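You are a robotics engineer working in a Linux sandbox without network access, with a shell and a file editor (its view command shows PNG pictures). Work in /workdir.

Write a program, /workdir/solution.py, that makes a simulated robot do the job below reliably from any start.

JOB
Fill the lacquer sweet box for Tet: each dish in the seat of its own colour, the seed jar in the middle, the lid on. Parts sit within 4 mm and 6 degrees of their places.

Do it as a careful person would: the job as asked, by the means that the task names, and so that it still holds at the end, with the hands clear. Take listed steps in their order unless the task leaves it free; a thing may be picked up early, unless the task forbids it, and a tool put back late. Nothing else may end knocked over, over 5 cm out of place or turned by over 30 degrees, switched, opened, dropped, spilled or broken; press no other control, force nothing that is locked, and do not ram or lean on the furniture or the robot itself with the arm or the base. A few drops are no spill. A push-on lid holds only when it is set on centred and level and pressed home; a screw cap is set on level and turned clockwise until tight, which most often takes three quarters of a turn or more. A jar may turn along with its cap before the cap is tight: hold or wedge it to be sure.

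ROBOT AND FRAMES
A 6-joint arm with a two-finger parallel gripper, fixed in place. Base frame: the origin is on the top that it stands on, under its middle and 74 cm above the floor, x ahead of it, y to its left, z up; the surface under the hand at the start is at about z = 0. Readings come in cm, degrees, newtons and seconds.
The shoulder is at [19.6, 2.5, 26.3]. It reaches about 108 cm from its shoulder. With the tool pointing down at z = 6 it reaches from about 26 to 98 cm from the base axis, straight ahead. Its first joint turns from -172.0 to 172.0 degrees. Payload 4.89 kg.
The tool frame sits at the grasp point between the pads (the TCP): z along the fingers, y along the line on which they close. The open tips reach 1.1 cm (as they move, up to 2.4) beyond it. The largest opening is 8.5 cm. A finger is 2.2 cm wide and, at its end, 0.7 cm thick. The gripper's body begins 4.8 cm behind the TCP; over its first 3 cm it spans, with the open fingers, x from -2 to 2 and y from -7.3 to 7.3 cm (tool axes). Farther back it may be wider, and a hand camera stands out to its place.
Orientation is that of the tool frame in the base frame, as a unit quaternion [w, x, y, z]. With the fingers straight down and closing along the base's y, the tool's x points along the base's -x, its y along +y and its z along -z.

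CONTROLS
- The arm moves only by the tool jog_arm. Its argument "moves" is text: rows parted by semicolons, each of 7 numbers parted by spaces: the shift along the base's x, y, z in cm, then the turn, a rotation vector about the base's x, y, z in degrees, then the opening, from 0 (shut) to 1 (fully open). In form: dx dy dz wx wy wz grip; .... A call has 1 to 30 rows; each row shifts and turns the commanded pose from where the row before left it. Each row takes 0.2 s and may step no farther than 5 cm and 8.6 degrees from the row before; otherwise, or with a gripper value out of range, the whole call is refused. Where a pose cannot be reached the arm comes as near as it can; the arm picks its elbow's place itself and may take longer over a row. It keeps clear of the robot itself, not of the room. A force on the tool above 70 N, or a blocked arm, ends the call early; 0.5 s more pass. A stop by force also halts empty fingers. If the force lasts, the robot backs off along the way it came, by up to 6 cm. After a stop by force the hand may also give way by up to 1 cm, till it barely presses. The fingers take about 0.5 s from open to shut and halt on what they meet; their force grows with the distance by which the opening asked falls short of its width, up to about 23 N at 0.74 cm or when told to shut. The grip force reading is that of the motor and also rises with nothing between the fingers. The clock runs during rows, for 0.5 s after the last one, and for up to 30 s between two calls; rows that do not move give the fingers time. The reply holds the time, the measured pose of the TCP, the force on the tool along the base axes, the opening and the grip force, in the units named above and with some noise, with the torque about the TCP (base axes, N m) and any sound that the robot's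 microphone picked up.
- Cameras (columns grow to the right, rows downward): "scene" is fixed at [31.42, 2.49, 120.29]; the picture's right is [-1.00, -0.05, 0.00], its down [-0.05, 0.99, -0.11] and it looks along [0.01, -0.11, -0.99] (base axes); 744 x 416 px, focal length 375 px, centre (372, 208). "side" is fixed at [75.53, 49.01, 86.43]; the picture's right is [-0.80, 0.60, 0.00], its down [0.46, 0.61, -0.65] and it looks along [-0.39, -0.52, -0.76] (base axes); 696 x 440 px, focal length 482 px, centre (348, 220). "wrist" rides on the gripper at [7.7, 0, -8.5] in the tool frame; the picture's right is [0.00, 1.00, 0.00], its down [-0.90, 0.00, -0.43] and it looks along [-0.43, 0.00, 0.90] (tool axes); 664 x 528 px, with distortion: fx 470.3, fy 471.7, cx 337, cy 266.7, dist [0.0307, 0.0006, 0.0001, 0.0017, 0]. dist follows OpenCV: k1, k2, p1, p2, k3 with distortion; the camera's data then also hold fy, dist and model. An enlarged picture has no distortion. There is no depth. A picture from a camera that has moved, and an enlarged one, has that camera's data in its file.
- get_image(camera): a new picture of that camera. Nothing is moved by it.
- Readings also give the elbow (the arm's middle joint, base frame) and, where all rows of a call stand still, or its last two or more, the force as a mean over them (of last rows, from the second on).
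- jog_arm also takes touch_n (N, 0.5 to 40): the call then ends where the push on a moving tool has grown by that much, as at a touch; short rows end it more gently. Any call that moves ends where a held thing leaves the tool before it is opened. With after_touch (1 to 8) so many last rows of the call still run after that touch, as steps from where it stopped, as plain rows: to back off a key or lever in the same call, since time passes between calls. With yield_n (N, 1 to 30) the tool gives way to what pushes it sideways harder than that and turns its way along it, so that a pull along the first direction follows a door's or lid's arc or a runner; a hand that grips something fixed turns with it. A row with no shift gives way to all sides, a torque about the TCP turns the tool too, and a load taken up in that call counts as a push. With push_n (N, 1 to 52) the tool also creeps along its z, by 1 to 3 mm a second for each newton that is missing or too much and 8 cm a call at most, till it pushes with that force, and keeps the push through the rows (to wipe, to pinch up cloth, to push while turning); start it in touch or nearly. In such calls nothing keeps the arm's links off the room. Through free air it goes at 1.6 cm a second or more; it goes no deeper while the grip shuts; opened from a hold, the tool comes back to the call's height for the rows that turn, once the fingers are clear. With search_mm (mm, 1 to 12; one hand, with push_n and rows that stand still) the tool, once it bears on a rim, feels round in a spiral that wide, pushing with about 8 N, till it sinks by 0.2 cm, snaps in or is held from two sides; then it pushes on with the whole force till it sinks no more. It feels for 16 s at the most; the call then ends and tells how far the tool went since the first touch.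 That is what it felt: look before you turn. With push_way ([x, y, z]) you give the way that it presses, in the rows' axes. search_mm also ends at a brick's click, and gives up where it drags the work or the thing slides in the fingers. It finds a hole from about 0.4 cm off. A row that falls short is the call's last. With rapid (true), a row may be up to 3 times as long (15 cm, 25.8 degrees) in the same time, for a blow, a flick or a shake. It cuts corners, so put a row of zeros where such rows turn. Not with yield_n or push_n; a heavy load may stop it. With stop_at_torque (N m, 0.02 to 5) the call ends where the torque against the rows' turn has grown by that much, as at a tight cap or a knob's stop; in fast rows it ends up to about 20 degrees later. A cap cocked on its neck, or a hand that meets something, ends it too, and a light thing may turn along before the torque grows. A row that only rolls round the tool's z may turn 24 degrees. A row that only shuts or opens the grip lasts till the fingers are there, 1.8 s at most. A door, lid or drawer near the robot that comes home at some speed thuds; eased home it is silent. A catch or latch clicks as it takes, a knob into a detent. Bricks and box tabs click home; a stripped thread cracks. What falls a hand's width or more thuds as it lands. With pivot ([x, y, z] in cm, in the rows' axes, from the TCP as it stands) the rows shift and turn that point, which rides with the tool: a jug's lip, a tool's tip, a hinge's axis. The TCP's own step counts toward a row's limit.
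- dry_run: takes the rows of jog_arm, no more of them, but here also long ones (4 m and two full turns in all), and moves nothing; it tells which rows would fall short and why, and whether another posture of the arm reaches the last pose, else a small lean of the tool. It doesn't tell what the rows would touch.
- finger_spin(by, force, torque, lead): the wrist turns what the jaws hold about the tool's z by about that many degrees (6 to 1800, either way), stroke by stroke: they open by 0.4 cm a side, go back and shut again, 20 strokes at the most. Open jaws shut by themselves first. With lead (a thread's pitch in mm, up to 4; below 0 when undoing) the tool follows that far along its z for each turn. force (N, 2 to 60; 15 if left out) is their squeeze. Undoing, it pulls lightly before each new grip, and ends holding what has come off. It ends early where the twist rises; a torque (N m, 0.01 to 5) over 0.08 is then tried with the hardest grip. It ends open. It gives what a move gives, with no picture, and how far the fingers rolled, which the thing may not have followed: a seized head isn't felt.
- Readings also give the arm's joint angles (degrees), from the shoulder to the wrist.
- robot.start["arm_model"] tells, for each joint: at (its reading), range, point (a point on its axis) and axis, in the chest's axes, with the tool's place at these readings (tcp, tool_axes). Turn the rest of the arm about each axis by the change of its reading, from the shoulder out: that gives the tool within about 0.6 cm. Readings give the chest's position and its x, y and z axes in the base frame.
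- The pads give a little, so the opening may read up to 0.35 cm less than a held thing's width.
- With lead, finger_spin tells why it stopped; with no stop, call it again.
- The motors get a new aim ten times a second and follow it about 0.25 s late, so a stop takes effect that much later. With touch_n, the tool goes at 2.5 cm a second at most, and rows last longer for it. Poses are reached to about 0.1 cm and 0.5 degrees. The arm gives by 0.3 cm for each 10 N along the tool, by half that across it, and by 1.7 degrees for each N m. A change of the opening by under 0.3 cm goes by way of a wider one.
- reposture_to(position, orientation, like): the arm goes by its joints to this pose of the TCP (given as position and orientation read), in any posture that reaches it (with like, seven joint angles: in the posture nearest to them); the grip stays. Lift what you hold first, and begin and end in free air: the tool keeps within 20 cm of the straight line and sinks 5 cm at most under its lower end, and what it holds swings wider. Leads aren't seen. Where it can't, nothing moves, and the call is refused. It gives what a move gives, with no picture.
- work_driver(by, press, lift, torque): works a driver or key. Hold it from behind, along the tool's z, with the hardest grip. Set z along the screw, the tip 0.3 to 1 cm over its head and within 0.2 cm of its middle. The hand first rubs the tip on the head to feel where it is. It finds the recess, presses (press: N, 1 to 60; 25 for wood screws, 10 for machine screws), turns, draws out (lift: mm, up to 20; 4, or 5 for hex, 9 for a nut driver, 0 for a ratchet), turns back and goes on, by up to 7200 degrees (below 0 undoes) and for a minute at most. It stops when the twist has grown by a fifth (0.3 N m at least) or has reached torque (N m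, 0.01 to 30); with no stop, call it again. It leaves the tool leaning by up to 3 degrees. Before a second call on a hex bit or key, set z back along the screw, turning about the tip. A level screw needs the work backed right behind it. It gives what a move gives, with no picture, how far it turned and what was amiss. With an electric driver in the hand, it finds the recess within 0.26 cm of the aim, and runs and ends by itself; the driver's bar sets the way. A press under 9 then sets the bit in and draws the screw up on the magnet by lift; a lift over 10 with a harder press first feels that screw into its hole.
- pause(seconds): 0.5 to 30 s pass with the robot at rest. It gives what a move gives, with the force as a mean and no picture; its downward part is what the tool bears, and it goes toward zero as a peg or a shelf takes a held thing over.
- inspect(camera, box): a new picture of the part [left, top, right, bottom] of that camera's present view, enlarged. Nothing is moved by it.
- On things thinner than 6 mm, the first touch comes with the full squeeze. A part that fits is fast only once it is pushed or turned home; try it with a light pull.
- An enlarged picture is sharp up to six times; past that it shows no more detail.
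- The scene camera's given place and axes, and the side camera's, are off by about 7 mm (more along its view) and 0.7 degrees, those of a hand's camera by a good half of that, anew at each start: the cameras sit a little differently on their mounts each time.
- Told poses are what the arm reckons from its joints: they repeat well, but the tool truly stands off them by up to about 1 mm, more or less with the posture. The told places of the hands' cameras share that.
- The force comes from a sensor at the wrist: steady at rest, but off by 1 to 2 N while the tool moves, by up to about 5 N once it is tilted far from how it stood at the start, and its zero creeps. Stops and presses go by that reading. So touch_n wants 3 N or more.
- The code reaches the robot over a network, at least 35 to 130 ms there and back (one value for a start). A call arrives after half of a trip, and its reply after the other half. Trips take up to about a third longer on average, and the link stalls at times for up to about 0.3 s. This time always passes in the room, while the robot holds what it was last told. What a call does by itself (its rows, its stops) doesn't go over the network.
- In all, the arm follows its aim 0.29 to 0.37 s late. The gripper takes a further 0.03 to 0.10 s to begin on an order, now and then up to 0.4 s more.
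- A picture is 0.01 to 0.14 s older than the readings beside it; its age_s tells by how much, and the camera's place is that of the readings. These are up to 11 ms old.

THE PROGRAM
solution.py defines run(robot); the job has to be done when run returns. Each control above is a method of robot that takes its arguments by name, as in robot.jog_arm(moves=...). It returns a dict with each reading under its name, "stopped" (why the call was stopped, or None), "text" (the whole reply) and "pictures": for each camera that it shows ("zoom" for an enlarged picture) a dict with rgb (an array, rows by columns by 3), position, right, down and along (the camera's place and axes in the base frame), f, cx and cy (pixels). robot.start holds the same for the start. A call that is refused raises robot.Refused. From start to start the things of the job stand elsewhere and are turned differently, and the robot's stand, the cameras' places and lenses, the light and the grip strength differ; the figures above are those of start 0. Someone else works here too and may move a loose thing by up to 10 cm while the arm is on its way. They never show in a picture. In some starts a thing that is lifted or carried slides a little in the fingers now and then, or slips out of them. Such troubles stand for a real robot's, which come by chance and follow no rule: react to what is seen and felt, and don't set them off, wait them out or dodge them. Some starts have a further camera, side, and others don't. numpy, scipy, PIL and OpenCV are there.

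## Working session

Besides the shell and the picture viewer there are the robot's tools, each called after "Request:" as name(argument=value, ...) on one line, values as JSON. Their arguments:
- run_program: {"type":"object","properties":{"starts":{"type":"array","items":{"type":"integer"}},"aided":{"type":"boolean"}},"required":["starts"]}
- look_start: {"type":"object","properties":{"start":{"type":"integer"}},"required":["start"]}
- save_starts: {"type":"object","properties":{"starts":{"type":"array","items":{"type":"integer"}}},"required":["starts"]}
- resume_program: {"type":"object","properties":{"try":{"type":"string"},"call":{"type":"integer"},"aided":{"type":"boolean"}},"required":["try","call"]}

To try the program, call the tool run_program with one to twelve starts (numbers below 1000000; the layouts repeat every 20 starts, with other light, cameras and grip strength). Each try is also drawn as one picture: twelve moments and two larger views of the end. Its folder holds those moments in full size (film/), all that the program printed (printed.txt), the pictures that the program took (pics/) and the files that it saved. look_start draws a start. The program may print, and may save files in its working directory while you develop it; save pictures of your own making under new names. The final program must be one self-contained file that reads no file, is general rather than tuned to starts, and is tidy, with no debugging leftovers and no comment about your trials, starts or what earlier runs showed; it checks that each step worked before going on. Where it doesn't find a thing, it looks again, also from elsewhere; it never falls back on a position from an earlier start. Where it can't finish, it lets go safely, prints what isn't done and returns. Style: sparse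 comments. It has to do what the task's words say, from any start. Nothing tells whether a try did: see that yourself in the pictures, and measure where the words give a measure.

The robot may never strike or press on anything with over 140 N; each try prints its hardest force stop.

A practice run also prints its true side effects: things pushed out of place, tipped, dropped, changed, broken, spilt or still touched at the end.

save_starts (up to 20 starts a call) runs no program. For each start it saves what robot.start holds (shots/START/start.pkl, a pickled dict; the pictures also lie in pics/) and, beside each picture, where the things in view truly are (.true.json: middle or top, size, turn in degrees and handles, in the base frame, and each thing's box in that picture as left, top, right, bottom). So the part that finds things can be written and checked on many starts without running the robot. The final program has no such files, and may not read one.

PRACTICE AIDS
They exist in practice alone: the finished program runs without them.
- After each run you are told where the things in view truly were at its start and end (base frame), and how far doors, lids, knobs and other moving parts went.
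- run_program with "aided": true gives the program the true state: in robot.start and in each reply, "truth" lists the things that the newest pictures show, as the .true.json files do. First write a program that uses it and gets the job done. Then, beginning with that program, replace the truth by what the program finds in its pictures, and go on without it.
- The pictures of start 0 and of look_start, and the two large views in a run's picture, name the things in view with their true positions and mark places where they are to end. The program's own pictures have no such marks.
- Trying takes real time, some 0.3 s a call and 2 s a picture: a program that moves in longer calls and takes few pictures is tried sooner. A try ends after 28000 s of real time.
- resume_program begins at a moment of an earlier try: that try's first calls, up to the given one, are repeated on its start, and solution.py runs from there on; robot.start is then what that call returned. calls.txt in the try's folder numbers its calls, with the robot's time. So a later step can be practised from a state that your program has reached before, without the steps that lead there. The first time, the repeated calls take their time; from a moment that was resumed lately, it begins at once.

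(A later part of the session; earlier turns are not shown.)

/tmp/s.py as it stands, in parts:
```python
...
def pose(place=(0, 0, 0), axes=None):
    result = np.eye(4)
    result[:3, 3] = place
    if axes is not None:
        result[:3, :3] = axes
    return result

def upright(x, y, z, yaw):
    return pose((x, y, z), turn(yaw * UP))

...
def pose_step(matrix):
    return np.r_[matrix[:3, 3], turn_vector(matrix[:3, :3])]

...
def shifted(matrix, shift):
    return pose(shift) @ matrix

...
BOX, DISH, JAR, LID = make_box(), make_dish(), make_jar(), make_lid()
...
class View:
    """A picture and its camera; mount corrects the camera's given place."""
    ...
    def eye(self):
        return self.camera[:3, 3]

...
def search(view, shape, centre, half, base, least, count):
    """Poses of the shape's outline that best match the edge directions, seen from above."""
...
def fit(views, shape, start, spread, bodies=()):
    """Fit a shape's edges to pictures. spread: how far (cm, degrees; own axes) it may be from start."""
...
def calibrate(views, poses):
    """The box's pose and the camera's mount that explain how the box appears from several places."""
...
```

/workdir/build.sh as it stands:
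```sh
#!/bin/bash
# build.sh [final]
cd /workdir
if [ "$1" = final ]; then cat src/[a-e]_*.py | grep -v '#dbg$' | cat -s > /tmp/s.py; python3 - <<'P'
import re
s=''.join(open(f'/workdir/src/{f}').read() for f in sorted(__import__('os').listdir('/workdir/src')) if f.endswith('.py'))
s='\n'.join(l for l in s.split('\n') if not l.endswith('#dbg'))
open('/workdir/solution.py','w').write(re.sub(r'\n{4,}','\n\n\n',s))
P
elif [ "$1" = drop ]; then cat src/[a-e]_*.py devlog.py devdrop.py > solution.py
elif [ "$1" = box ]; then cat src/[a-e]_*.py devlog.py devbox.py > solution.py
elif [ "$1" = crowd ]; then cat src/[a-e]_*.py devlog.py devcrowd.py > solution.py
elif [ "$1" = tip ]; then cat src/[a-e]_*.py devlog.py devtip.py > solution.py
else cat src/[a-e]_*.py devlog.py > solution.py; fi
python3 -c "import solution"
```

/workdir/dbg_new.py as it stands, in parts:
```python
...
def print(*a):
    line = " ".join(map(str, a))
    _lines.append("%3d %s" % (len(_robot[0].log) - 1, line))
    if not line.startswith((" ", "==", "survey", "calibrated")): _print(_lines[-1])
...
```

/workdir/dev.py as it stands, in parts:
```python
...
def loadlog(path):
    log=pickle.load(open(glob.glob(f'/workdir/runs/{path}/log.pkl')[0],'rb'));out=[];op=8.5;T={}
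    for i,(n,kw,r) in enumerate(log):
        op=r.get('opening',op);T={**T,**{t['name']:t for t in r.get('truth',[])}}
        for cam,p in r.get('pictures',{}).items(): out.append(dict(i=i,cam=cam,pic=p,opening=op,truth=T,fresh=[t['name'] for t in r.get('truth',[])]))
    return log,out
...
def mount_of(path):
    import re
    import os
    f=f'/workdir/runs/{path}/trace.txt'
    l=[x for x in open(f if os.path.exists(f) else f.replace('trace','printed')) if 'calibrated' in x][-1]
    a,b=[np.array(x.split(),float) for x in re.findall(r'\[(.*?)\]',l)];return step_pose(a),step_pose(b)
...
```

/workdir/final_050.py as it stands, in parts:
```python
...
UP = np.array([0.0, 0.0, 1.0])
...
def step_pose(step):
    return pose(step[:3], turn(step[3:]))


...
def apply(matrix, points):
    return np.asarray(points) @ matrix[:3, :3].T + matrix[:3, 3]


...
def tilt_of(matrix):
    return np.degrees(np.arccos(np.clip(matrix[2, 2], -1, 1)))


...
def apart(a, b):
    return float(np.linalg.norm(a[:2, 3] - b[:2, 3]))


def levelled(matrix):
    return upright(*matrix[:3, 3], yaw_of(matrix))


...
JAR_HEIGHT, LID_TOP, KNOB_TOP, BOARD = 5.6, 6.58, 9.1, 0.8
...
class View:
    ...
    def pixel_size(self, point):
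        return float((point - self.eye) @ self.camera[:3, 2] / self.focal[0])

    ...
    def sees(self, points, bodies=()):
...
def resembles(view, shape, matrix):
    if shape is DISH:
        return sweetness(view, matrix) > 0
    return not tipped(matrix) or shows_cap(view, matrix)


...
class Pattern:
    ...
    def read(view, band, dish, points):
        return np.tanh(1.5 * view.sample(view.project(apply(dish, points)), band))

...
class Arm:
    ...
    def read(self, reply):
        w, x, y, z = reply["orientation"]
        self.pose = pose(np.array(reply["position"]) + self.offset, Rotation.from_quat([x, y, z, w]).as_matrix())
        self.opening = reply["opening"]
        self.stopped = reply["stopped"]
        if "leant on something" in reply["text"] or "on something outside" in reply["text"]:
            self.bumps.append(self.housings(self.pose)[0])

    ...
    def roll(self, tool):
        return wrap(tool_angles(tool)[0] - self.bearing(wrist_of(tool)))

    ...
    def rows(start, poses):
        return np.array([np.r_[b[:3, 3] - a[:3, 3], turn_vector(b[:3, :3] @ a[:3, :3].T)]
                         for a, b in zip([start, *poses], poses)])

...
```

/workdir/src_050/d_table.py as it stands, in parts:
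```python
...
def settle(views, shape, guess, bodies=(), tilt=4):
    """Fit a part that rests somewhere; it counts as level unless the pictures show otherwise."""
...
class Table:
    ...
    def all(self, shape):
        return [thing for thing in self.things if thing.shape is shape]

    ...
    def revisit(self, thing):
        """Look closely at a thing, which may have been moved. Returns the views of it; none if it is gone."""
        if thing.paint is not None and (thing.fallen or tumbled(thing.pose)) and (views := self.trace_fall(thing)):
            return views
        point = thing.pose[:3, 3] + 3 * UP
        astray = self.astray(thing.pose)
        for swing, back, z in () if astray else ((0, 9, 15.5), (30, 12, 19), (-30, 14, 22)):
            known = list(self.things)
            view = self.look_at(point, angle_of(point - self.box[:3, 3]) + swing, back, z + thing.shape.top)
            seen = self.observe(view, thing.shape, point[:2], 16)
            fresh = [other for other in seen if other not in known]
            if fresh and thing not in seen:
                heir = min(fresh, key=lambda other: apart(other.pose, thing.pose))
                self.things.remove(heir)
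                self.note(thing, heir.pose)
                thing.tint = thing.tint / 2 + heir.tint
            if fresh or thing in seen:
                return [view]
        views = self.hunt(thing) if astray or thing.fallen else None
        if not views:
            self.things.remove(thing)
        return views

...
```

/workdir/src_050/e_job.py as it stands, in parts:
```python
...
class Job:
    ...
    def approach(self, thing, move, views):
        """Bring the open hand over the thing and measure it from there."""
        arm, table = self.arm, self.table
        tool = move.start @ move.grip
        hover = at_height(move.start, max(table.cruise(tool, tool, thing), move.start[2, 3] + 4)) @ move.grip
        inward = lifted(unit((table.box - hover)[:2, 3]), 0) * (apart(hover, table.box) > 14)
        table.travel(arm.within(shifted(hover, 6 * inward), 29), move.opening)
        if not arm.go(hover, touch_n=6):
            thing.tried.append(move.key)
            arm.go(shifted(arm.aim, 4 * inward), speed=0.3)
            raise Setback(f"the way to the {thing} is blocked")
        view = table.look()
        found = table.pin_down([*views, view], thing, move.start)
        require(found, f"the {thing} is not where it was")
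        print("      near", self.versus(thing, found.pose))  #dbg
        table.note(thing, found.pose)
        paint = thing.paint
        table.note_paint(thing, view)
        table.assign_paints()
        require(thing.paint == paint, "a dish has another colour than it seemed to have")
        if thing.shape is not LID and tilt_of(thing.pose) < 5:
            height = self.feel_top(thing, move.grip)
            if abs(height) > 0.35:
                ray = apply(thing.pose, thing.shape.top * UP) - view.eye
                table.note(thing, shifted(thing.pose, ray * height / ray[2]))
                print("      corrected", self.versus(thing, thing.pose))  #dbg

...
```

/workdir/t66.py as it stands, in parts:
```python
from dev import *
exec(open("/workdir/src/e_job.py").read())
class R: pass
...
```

View /workdir/m467.png

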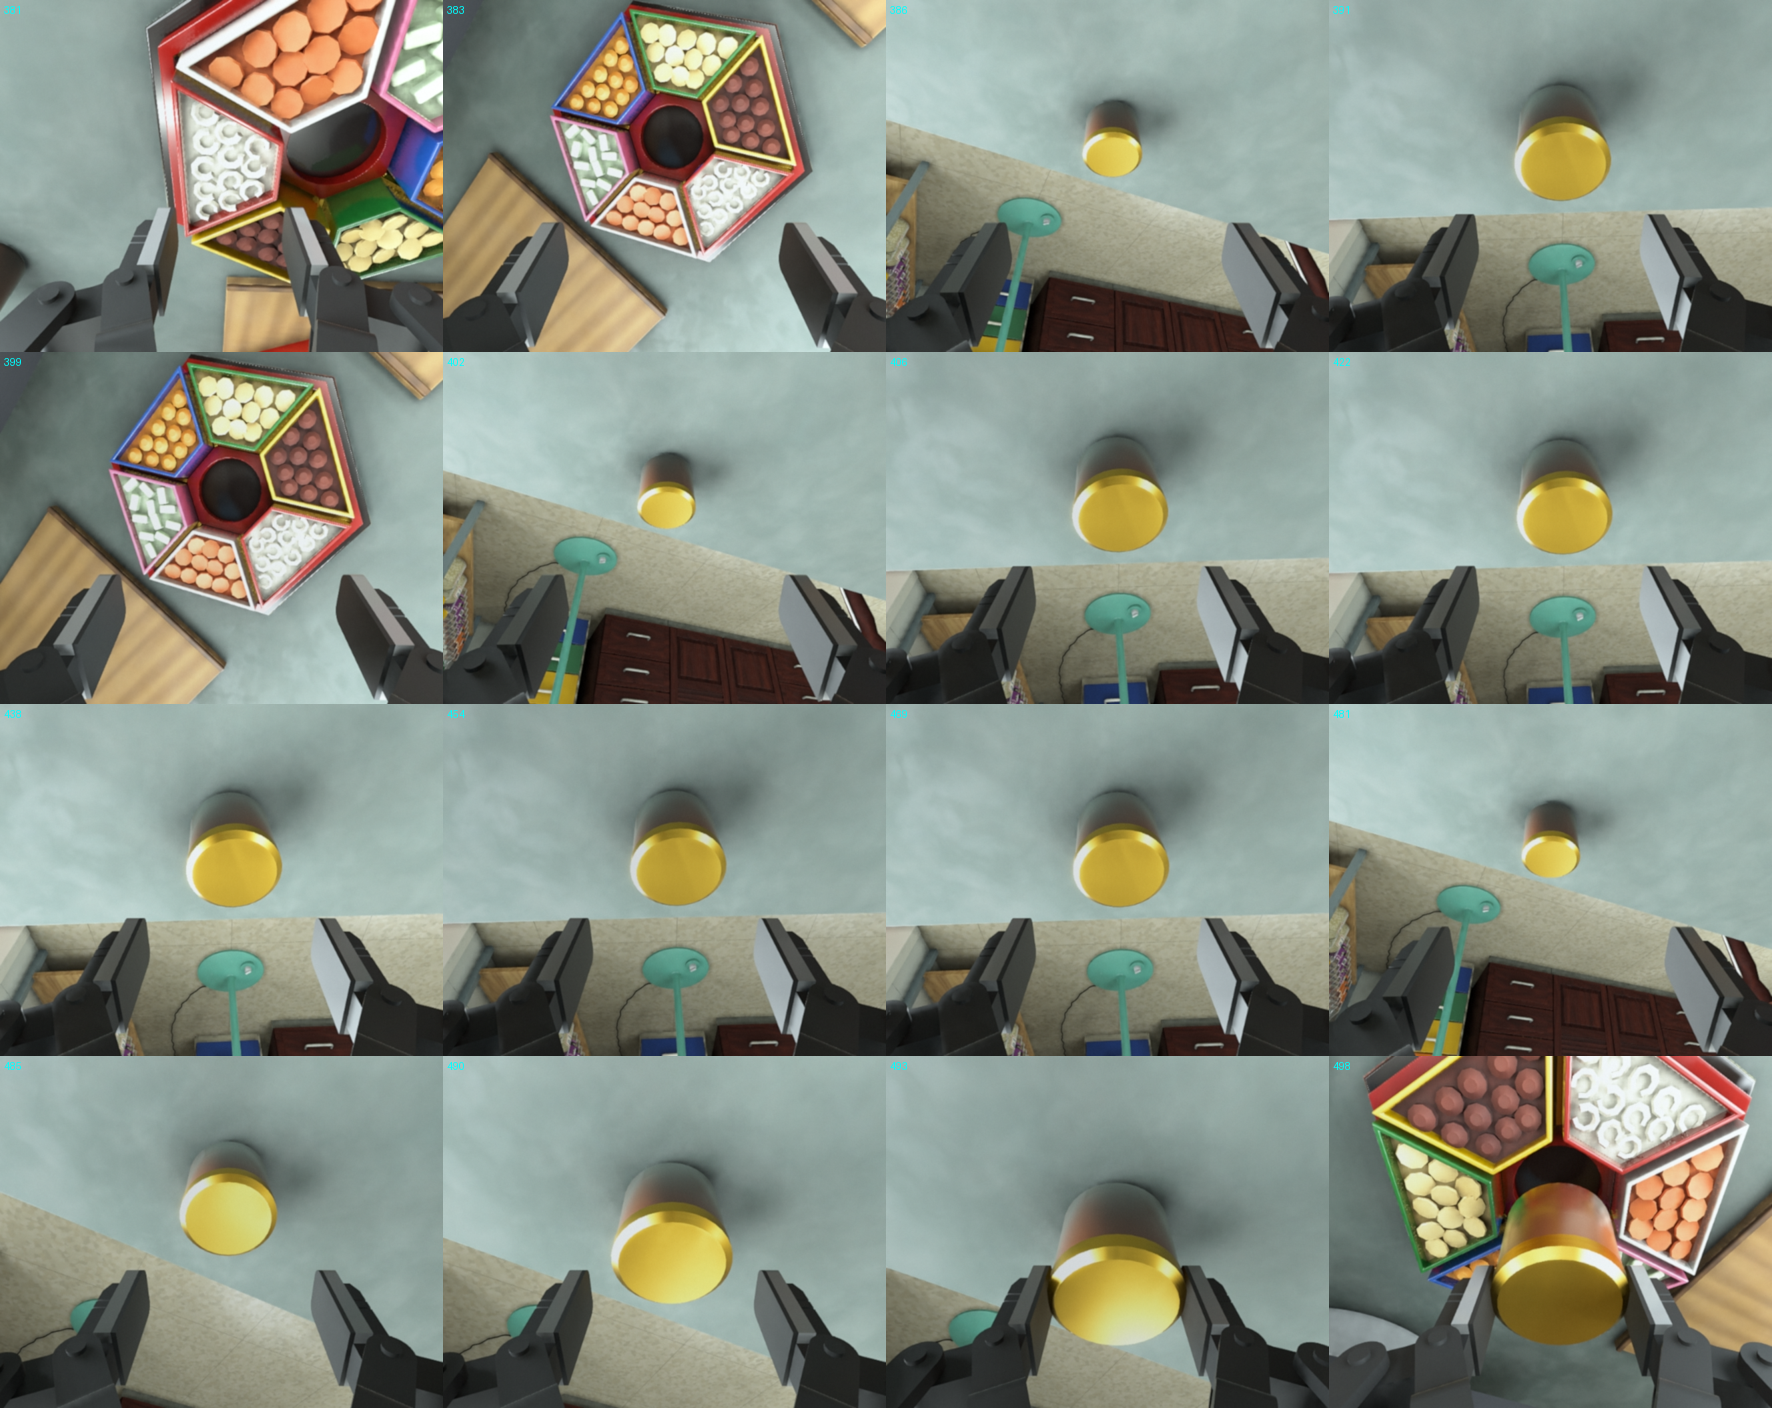

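```bash
cd /workdir && grep -n "def pin_down" -A30 src/d_table.py; grep -n "def settle" -A18 src/*.py; grep -n "def note(" -A14 src/d_table.py; ls runs/050_start467/pics | grep png | head -24 | tr '\n' ' '
cat > t105.py <<'E'
from dev import *
from PIL import Image
def load(i,op=8.5,run='050_start467',mount=np.eye(4)):
    j=json.load(open(f'runs/{run}/pics/{i:03d}_wrist.json'));j['rgb']=np.array(Image.open(f'runs/{run}/pics/{i:03d}_wrist.png').convert('RGB'))
    return View(j,mount,op)
import re
ids=[int(re.search(r'(\d+)_wrist',f).group(1)) for f in sorted(glob.glob('runs/050_start467/pics/*_wrist.png'))][1:6]
B=upright(32.4,-8.8,0,-3);views=[load(i) for i in ids]
poses=[]
for v in views:
    f=fit([v],BOX,B,(.6,.6,1,1,1,2));f=fit([v],BOX,f.pose,(.6,.6,1,1,1,2));poses.append(f.pose);print('%.2f'%f.support,pose_step(f.pose))
box,mount,err=calibrate(views,poses);print(pose_step(box),pose_step(mount),err)
J=upright(59.6,3.1,0,0)
for a,b in((386,391),(402,406),(481,485)):
    va,vb=load(a,mount=mount),load(b,6.8,mount=mount)
    for z in (0,.8):
      for vs in([va],[vb],[va,vb]):
        f=fit(vs,JAR,shifted(J,(-.8*z,0,z)),(.5,.5,.6,0,0,0));print(a,b,z,len(vs),'%.2f'%f.support,f.pose[:3,3])
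    print('  hand',vb.hand[:3,3],vb.hand[:3,2])
E
python3 t105.py
```

```text
370:    def pin_down(self, views, thing, guess):
371-        """The thing's exact pose from the last, closest view; the others help to tell its height."""
372-        shape, view, bodies = thing.shape, views[-1], self.bodies(thing)
373-        if self.astray(guess):
374-            found = settle(views, shape, guess, bodies)
375-            return found if found.support > 0.8 * as_seen(shape, guess).support else None
376-        found = settle([view], shape, guess, bodies)
377-        print("      measure", thing, "%.2f %.2f" % (found.support, found.seen), pose_step(inverse(guess) @ found.pose))  #dbg
378-        if found.support < shape.support or apart(found.pose, guess) > 1.5:
379-            return None
380-        if tilt_of(found.pose) > 0.1:
381-            return settle(views, shape, found.pose, bodies)
382-        ray, spread = apply(found.pose, shape.level * UP) - view.eye, (0.15, 0.15, 0, 0, 0, bool(shape.period))
383-        drops = [self.box[2, 3] + level - found.pose[2, 3] for level in (0, BOARD)]
384-        fits = [fit(views, shape, shifted(found.pose, ray * drop / ray[2]), spread, bodies)
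385-                for drop in drops if abs(drop) < 0.6]
386-        print("      levels", np.array(drops), ["%.2f" % f.support for f in fits])  #dbg
387-        if not fits:
388-            return found
389-        return fit([view], shape, max(fits, key=lambda other: other.support).pose, spread, bodies)
390-
391-    def note(self, thing, matrix):
392-        thing.pose = matrix
393-        if apart(matrix, self.box) > BOX.radius + thing.shape.radius / 2 and tilt_of(matrix) < 2:
394-            thing.home = matrix
395-        self.visited.append(matrix[:2, 3])
396-
397-    def note_paint(self, thing, view):
398-        if thing.shape is DISH and not self.astray(thing.pose):
399-            thing.tint = thing.tint + likeness(dish_colours(view, thing.pose, self.bodies(thing)))
400-
src/d_table.py:38:def settle(views, shape, guess, bodies=(), tilt=4):
src/d_table.py-39-    """Fit a part that rests somewhere; it counts as level unless the pictures show otherwise."""
src/d_table.py-40-    if tipped(guess):
src/d_table.py-41-        return fit(views, shape, guess, (0.4, 0.5, 0.6, 8, 0.8, 0), bodies)
src/d_table.py-42-    yaw = 3 * bool(shape.period)
src/d_table.py-43-    free = fit(views, shape, guess, (0.4, 0.4, 0.4 + tilt / 20, tilt, tilt, yaw), bodies)
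src/d_table.py-44-    level = max((fit(views, shape, levelled(start), (0.3, 0.3, 0.4, 0, 0, yaw), bodies)
src/d_table.py-45-                 for start in (free.pose, guess)), key=lambda found: found.support)
src/d_table.py-46-    return free if tilt_of(free.pose) > 2.5 and free.support > level.support + 0.08 else level
src/d_table.py-47-
src/d_table.py-48-
src/d_table.py-49-class Table:
src/d_table.py-50-    """Finds the box and the parts and keeps track of them."""
src/d_table.py-51-
src/d_table.py-52-    def __init__(self, robot, arm):
src/d_table.py-53-        self.robot, self.arm = robot, arm
src/d_table.py-54-        self.fixed = [name for name in robot.start["pictures"] if name != "wrist"]
src/d_table.py-55-        self.mount, self.box, self.box_home, self.seats = np.eye(4), pose(lifted(arm.axis, 0)), None, None
src/d_table.py-56-        self.things, self.visited, self.surveys, self.newest = [], [], 0, None
391:    def note(self, thing, matrix):
392-        thing.pose = matrix
393-        if apart(matrix, self.box) > BOX.radius + thing.shape.radius / 2 and tilt_of(matrix) < 2:
394-            thing.home = matrix
395-        self.visited.append(matrix[:2, 3])
396-
397-    def note_paint(self, thing, view):
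398-        if thing.shape is DISH and not self.astray(thing.pose):
399-            thing.tint = thing.tint + likeness(dish_colours(view, thing.pose, self.bodies(thing)))
400-
401-    def survey(self):
402-        """Look all round the box, each time from other places."""
403-        out, z, offset = ((5, 34, 0), (15, 27, 30), (10, 38, 15))[self.surveys % 3]
404-        centre, front = self.box[:2, 3], self.arm.bearing(self.box[:3, 3])
405-        self.surveys += 1
000_scene.png 000_side.png 000_wrist.png 001_scene.png 002_zoom.png 003_zoom.png 004_zoom.png 008_wrist.png 011_wrist.png 013_wrist.png 017_wrist.png 020_wrist.png 022_wrist.png 024_zoom.png 027_wrist.png 028_zoom.png 031_wrist.png 032_zoom.png 033_zoom.png 036_wrist.png 037_zoom.png 038_zoom.png 039_zoom.png 040_zoom.png 0.54 [32.4  -8.65 -0.48 -0.25 -1.14 -2.57]
0.52 [32.5  -9.04 -0.62 -0.62 -0.37 -2.55]
0.50 [32.47 -9.25 -0.58 -0.15 -0.06 -2.44]
0.39 [32.17 -8.55 -0.51 -0.11  0.11 -2.47]
0.60 [32.07 -9.28 -0.32 -0.1  -1.   -2.41]
[32.44 -8.96 -0.03  0.    0.   -2.2 ] [-0.27  0.3  -0.5  -0.05  0.1  -0.34] 0.3898559882247083
386 391 0 1 0.58 [59.87  3.08 -0.27]
386 391 0 1 0.46 [59.8   3.01 -0.16]
386 391 0 2 0.49 [59.79  3.01 -0.15]
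386 391 0.8 1 0.52 [57.67  2.04  2.15]
386 391 0.8 1 0.44 [59.76  3.01 -0.1 ]
386 391 0.8 2 0.49 [59.78  3.01 -0.14]
  hand [58.47  2.4  12.6 ] [ 0.23  0.04 -0.97]
402 406 0 1 0.52 [59.88  3.14 -0.3 ]
402 406 0 1 0.47 [59.81  3.01 -0.15]
402 406 0 2 0.44 [59.79  3.01 -0.14]
402 406 0.8 1 0.52 [57.52  2.04  2.02]
402 406 0.8 1 0.44 [59.77  3.   -0.08]
402 406 0.8 2 0.43 [59.78  3.01 -0.12]
  hand [58.35  2.33 12.72] [ 0.24  0.05 -0.97]
481 485 0 1 0.57 [59.92  3.14 -0.33]
481 485 0 1 0.65 [59.74  3.04 -0.14]
481 485 0 2 0.62 [59.75  3.05 -0.15]
481 485 0.8 1 0.35 [58.07  2.41  1.34]
481 485 0.8 1 0.65 [59.74  3.04 -0.13]
481 485 0.8 2 0.60 [59.74  3.04 -0.14]
  hand [59.22  2.8  12.68] [ 0.15  0.08 -0.99]
```

```bash
cd /workdir && python3 - <<'E'
p='src/d_table.py';s=open(p).read()
def rep(a,b):
    global s
    assert s.count(a)==1,a
    s=s.replace(a,b)
rep("""                 for start in (free.pose, guess)), key=lambda found: found.support)
    return free""","""                 for start in (free.pose, guess)), key=lambda found: found.support)
    if shape is JAR and guess[2, 3] < BOARD + 0.3 < max(level.pose[2, 3], free.pose[2, 3]):
        # The cap's rim can pass for the edge of its top, seen from nearer by.
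        ray = apply(guess, shape.level * UP) - views[-1].eye
        starts = (shifted(levelled(guess), ray * (z - guess[2, 3]) / ray[2]) for z in (0, BOARD))
        standing = max((fit(views, shape, start, (0.3, 0.3, 0.1, 0, 0, 0), bodies) for start in starts),
                       key=lambda found: found.support)
        if standing.support > max(shape.support, 0.75 * free.support, 0.75 * level.support):
            return standing
    return free""")
rep("""        for swing, back, z in () if astray else ((0, 9, 15.5), (30, 12, 19), (-30, 14, 22)):
""","""        places = np.roll([(0, 9, 15.5), (30, 12, 19), (-30, 14, 22)], -(thing.setbacks // 2), 0)
        for swing, back, z in () if astray else places:
""")
open(p,'w').write(s)
E
cat > t106.py <<'E'
from dev import *
from PIL import Image
old={};exec(open('final_050.py').read(),old)
mount=step_pose(np.array([-0.27,0.3,-0.5,-0.05,0.1,-0.34]))
def load(i,op=8.5,run='050_start467'):
    j=json.load(open(f'runs/{run}/pics/{i:03d}_wrist.json'));j['rgb']=np.array(Image.open(f'runs/{run}/pics/{i:03d}_wrist.png').convert('RGB'))
    return View(j,mount,op)
for a,b in((386,391),(402,406),(418,422),(434,438),(449,454),(465,469),(481,485)):
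    va,vb=load(a),load(b,6.8)
    for score,g in search(va,JAR,np.array([59,3.]),16,BOARD/2,.5,9):
        if not resembles(va,JAR,g): continue
        for name,st,J in(('old',old['settle'],old['JAR']),('new',settle,JAR)):
            f=st([va],J,g);h=st([vb],J,f.pose)
            print(a,name,'%.2f'%score,g[:3,3],'-> %.2f'%f.support,f.pose[:3,3],'%.0f'%tilt_of(f.pose),'-> %.2f'%h.support,h.pose[:3,3],'%.0f'%tilt_of(h.pose))
E
time python3 t106.py
```

```text
386 old 0.86 [59.1  2.8  0.4] -> 0.50 [59.06  2.58  0.94] 4 -> 0.51 [58.38  2.83  1.39] 0
386 new 0.86 [59.1  2.8  0.4] -> 0.50 [59.06  2.58  0.94] 4 -> 0.44 [59.74  3.   -0.05] 0
402 old 0.85 [59.1  2.8  0.4] -> 0.51 [58.95  2.61  0.87] 4 -> 0.51 [58.36  2.82  1.41] 0
402 new 0.85 [59.1  2.8  0.4] -> 0.51 [58.95  2.61  0.87] 4 -> 0.44 [59.75  3.   -0.05] 0
418 old 0.84 [59.1  2.8  0.4] -> 0.51 [58.94  2.62  0.86] 4 -> 0.51 [58.36  2.84  1.4 ] 0
418 new 0.84 [59.1  2.8  0.4] -> 0.51 [58.94  2.62  0.86] 4 -> 0.46 [59.74  3.01 -0.05] 0
434 old 0.84 [59.1  2.8  0.4] -> 0.50 [58.95  2.61  0.88] 4 -> 0.52 [58.37  2.8   1.4 ] 0
434 new 0.84 [59.1  2.8  0.4] -> 0.50 [58.95  2.61  0.88] 4 -> 0.44 [59.73  2.99 -0.05] 0
449 old 0.85 [59.1  2.8  0.4] -> 0.52 [58.97  2.59  0.88] 4 -> 0.51 [58.38  2.81  1.39] 0
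449 new 0.85 [59.1  2.8  0.4] -> 0.52 [58.97  2.59  0.88] 4 -> 0.44 [59.76  2.99 -0.06] 0
465 old 0.85 [59.1  2.8  0.4] -> 0.51 [58.96  2.62  0.9 ] 4 -> 0.51 [58.36  2.83  1.39] 0
465 new 0.85 [59.1  2.8  0.4] -> 0.51 [58.96  2.62  0.9 ] 4 -> 0.44 [59.72  3.   -0.06] 0
481 old 0.85 [59.1  2.8  0.4] -> 0.51 [58.94  2.61  0.87] 4 -> 0.66 [59.74  3.04 -0.13] 0
481 new 0.85 [59.1  2.8  0.4] -> 0.51 [58.94  2.61  0.87] 4 -> 0.66 [59.74  3.04 -0.13] 0
real	0m3.469s
user	0m3.560s
sys	0m0.131s
```

```bash
cd /workdir && python3 - <<'E'
p='src/d_table.py';s=open(p).read()
a=s.index("    if shape is JAR and guess[2, 3] < BOARD + 0.3 <");b=s.index("\n\nclass Table")
s=s[:a]+'''    found = free if tilt_of(free.pose) > 2.5 and free.support > level.support + 0.08 else level
    if shape is not JAR or guess[2, 3] > BOARD + 0.5:
        return found
    # The cap's rounded rim also fits a jar that is nearer to the camera, so table and board are tried too.
    ray = apply(guess, shape.level * UP) - views[-1].eye
    starts = (shifted(levelled(guess), ray * (z - guess[2, 3]) / ray[2]) for z in (0, BOARD))
    standing = max((fit(views, shape, start, (0.3, 0.3, 0.1, 0, 0, 0), bodies) for start in starts),
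                   key=lambda other: other.support)
    return standing if standing.support > found.support * (0.75 if found.pose[2, 3] > BOARD + 0.3 else 1) else found
'''+s[b:]
open(p,'w').write(s)
p='src/e_job.py';s=open(p).read()
x='''        arm, table = self.arm, self.table
        tool = move.start @ move.grip
        hover ='''
assert s.count(x)==1
s=s.replace(x,'''        arm, table = self.arm, self.table
        if thing.setbacks > 1:
            thing.tried.append(move.key)
        tool = move.start @ move.grip
        hover =''')
open(p,'w').write(s)
E
python3 t106.py | grep new
cat > t107.py <<'E'
from dev import *
old={};exec(open('final_050.py').read(),old)
rng=np.random.default_rng(1);rows=[]
for path in sys.argv[2:]:
    try: log,P=loadlog(path);box,mount=mount_of(path)
    except Exception as e: print(path,'skip');continue
    n=0
    for p in P[::-1]:
        t=p['truth'].get('seed jar')
        if p['cam'] not in('wrist','zoom') or not t or 'seed jar' not in p['fresh'] or p['opening']<6: continue
        c=np.array(t['centre']);J=upright(c[0],c[1],c[2]-2.8,0);v=View(p['pic'],mount,p['opening'])
        top=apply(J,5.5*UP)
        if apart(J,box)<14 or not v.sees(apply(J,JAR.middle)).all() or v.pixel_size(top)>.075: continue
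        ray=top-v.eye
        g=shifted(J,ray*(0.4-J[2,3])/ray[2]+np.r_[rng.uniform(-.25,.25,2),0])
        a,b=old['settle']([v],old['JAR'],g),settle([v],JAR,g)
        rows.append((path,p['i'],J[2,3],a.support,np.linalg.norm((a.pose-J)[:3,3]),tilt_of(a.pose),b.support,np.linalg.norm((b.pose-J)[:3,3]),tilt_of(b.pose)))
        n+=1
        if n>=12: break
pickle.dump(rows,open(sys.argv[1],'wb'))
E
export OMP_NUM_THREADS=1 OPENBLAS_NUM_THREADS=1
(timeout 150 python3 t107.py j1.pkl 049_start444 039_start{0,1,2,4,6,7} 037_start{14,402} & timeout 150 python3 t107.py j2.pkl 039_start{8,9,10,12,13,16} 037_start{411,413}; wait)
python3 - <<'E'
import pickle,numpy as np
R=pickle.load(open('/workdir/j1.pkl','rb'))+pickle.load(open('/workdir/j2.pkl','rb'));A=np.array([r[2:] for r in R])
print(len(A),'old err mean/max',A[:,2].mean(),A[:,2].max(),(A[:,2]>.8).sum(),'new',A[:,5].mean(),A[:,5].max(),(A[:,5]>.8).sum(),'low support',(A[:,1]<.42).sum(),(A[:,4]<.42).sum())
for r in R:
    if abs(r[4]-r[7])>.2 or r[7]>.8: print(r[:2],np.round(r[2:],2))
E
```

```text
386 new 0.86 [59.1  2.8  0.4] -> 0.50 [59.68  2.99 -0.04] 0 -> 0.46 [59.79  3.01 -0.16] 0
402 new 0.85 [59.1  2.8  0.4] -> 0.51 [58.95  2.61  0.87] 4 -> 0.44 [59.75  3.   -0.05] 0
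418 new 0.84 [59.1  2.8  0.4] -> 0.51 [58.94  2.62  0.86] 4 -> 0.46 [59.74  3.01 -0.05] 0
434 new 0.84 [59.1  2.8  0.4] -> 0.50 [58.95  2.61  0.88] 4 -> 0.44 [59.73  2.99 -0.05] 0
449 new 0.85 [59.1  2.8  0.4] -> 0.52 [58.97  2.59  0.88] 4 -> 0.44 [59.76  2.99 -0.06] 0
465 new 0.85 [59.1  2.8  0.4] -> 0.51 [58.96  2.62  0.9 ] 4 -> 0.44 [59.72  3.   -0.06] 0
481 new 0.85 [59.1  2.8  0.4] -> 0.51 [58.94  2.61  0.87] 4 -> 0.66 [59.74  3.04 -0.13] 0
68 old err mean/max 0.31766147528604244 1.6510685194832113 4 new 0.28846599551608765 1.6510685194832113 3 low support 2 2
('049_start444', 3) [0.8  0.78 1.5  0.   0.78 1.4  0.  ]
('039_start1', 219) [0.   0.55 0.53 0.   0.62 0.14 0.  ]
('039_start1', 13) [0.   0.54 0.48 0.   0.61 0.2  0.  ]
('039_start2', 3) [0.   0.77 1.65 0.   0.77 1.65 0.  ]
('039_start8', 2) [0.   0.68 1.4  0.   0.68 1.4  0.  ]
('039_start13', 13) [0.   0.54 1.38 0.   0.62 0.35 0.  ]
```

```bash
cd /workdir && ./build.sh final && diff final_050.py solution.py; awk 'length>120' solution.py | wc -l; grep -c "dbg\|truth" solution.py; grep -n "^FLOOR\|^BOARD\|FLOOR,.*=" solution.py | head -3; grep -n "def hunt" -A22 solution.py; cp solution.py final_051.py; rm -rf src_051; cp -r src src_051
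```

```text
1010c1010,1018
<     return free if tilt_of(free.pose) > 2.5 and free.support > level.support + 0.08 else level
---
>     found = free if tilt_of(free.pose) > 2.5 and free.support > level.support + 0.08 else level
>     if shape is not JAR or guess[2, 3] > BOARD + 0.5:
>         return found
>     # The cap's rounded rim also fits a jar that is nearer to the camera, so table and board are tried too.
>     ray = apply(guess, shape.level * UP) - views[-1].eye
>     starts = (shifted(levelled(guess), ray * (z - guess[2, 3]) / ray[2]) for z in (0, BOARD))
>     standing = max((fit(views, shape, start, (0.3, 0.3, 0.1, 0, 0, 0), bodies) for start in starts),
>                    key=lambda other: other.support)
>     return standing if standing.support > found.support * (0.75 if found.pose[2, 3] > BOARD + 0.3 else 1) else found
1377c1385,1386
<         for swing, back, z in () if astray else ((0, 9, 15.5), (30, 12, 19), (-30, 14, 22)):
---
>         places = np.roll([(0, 9, 15.5), (30, 12, 19), (-30, 14, 22)], -(thing.setbacks // 2), 0)
>         for swing, back, z in () if astray else places:
1673a1683,1684
>         if thing.setbacks > 1:
>             thing.tried.append(move.key)
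0
0
114:FLOOR, WALL_TOP, RING_TOP = 1.6, 3.2, 2.4
1298:    def hunt(self, thing):
1299-        """Look from three sides for a thing that fell and may lie tilted, or on top of others."""
1300-        shape, point = thing.shape, lifted(thing.pose[:2, 3], 5)
1301-        views = [self.look_at(point, self.arm.bearing(point) + roll, 3, 16 + shape.top) for roll in (-110, 0, 110)]
1302-        seats = map(dish_seat, self.empty_seats()) if shape is DISH else [MIDDLE_SEAT]
1303-        guesses = [thing.pose, *(self.box @ seat for seat in seats)]
1304-        guesses += [guess for view in views for base in (BOARD / 2, 2.4, 4.4)
1305-                    for _, guess in search(view, shape, point[:2], 9, base, 0.36, 4) if resembles(view, shape, guess)]
1306-        if shape is JAR:
1307-            guesses += [guess @ upright(0, 0, 0, yaw) @ ON_SIDE for view in views
1308-                        for _, guess in search(view, TIPPED_JAR, point[:2], 18, BOARD / 2, 0.33, 6)
1309-                        for yaw in range(0, 360, 90) if apart(guess, self.box) > 11]
1310-        fits = [settle(views, shape, guess, self.bodies(thing), 12) for guess in guesses]
1311-        fits = [found for found in fits if self.has_room(thing, found.pose)
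1312-                and sum(resembles(view, shape, found.pose) for view in views) > 1]
1313-        best = max(fits, key=lambda found: found.support, default=None)
1314-        if best and best.support > as_seen(shape, best.pose).support:
1315-            self.note(thing, best.pose)
1316-            return views
1317-        return None
1318-
1319-    def trace_fall(self, dish):
1320-        """Find a dish that fell, whichever way up it lies. Returns close views of it if it has tumbled."""
```

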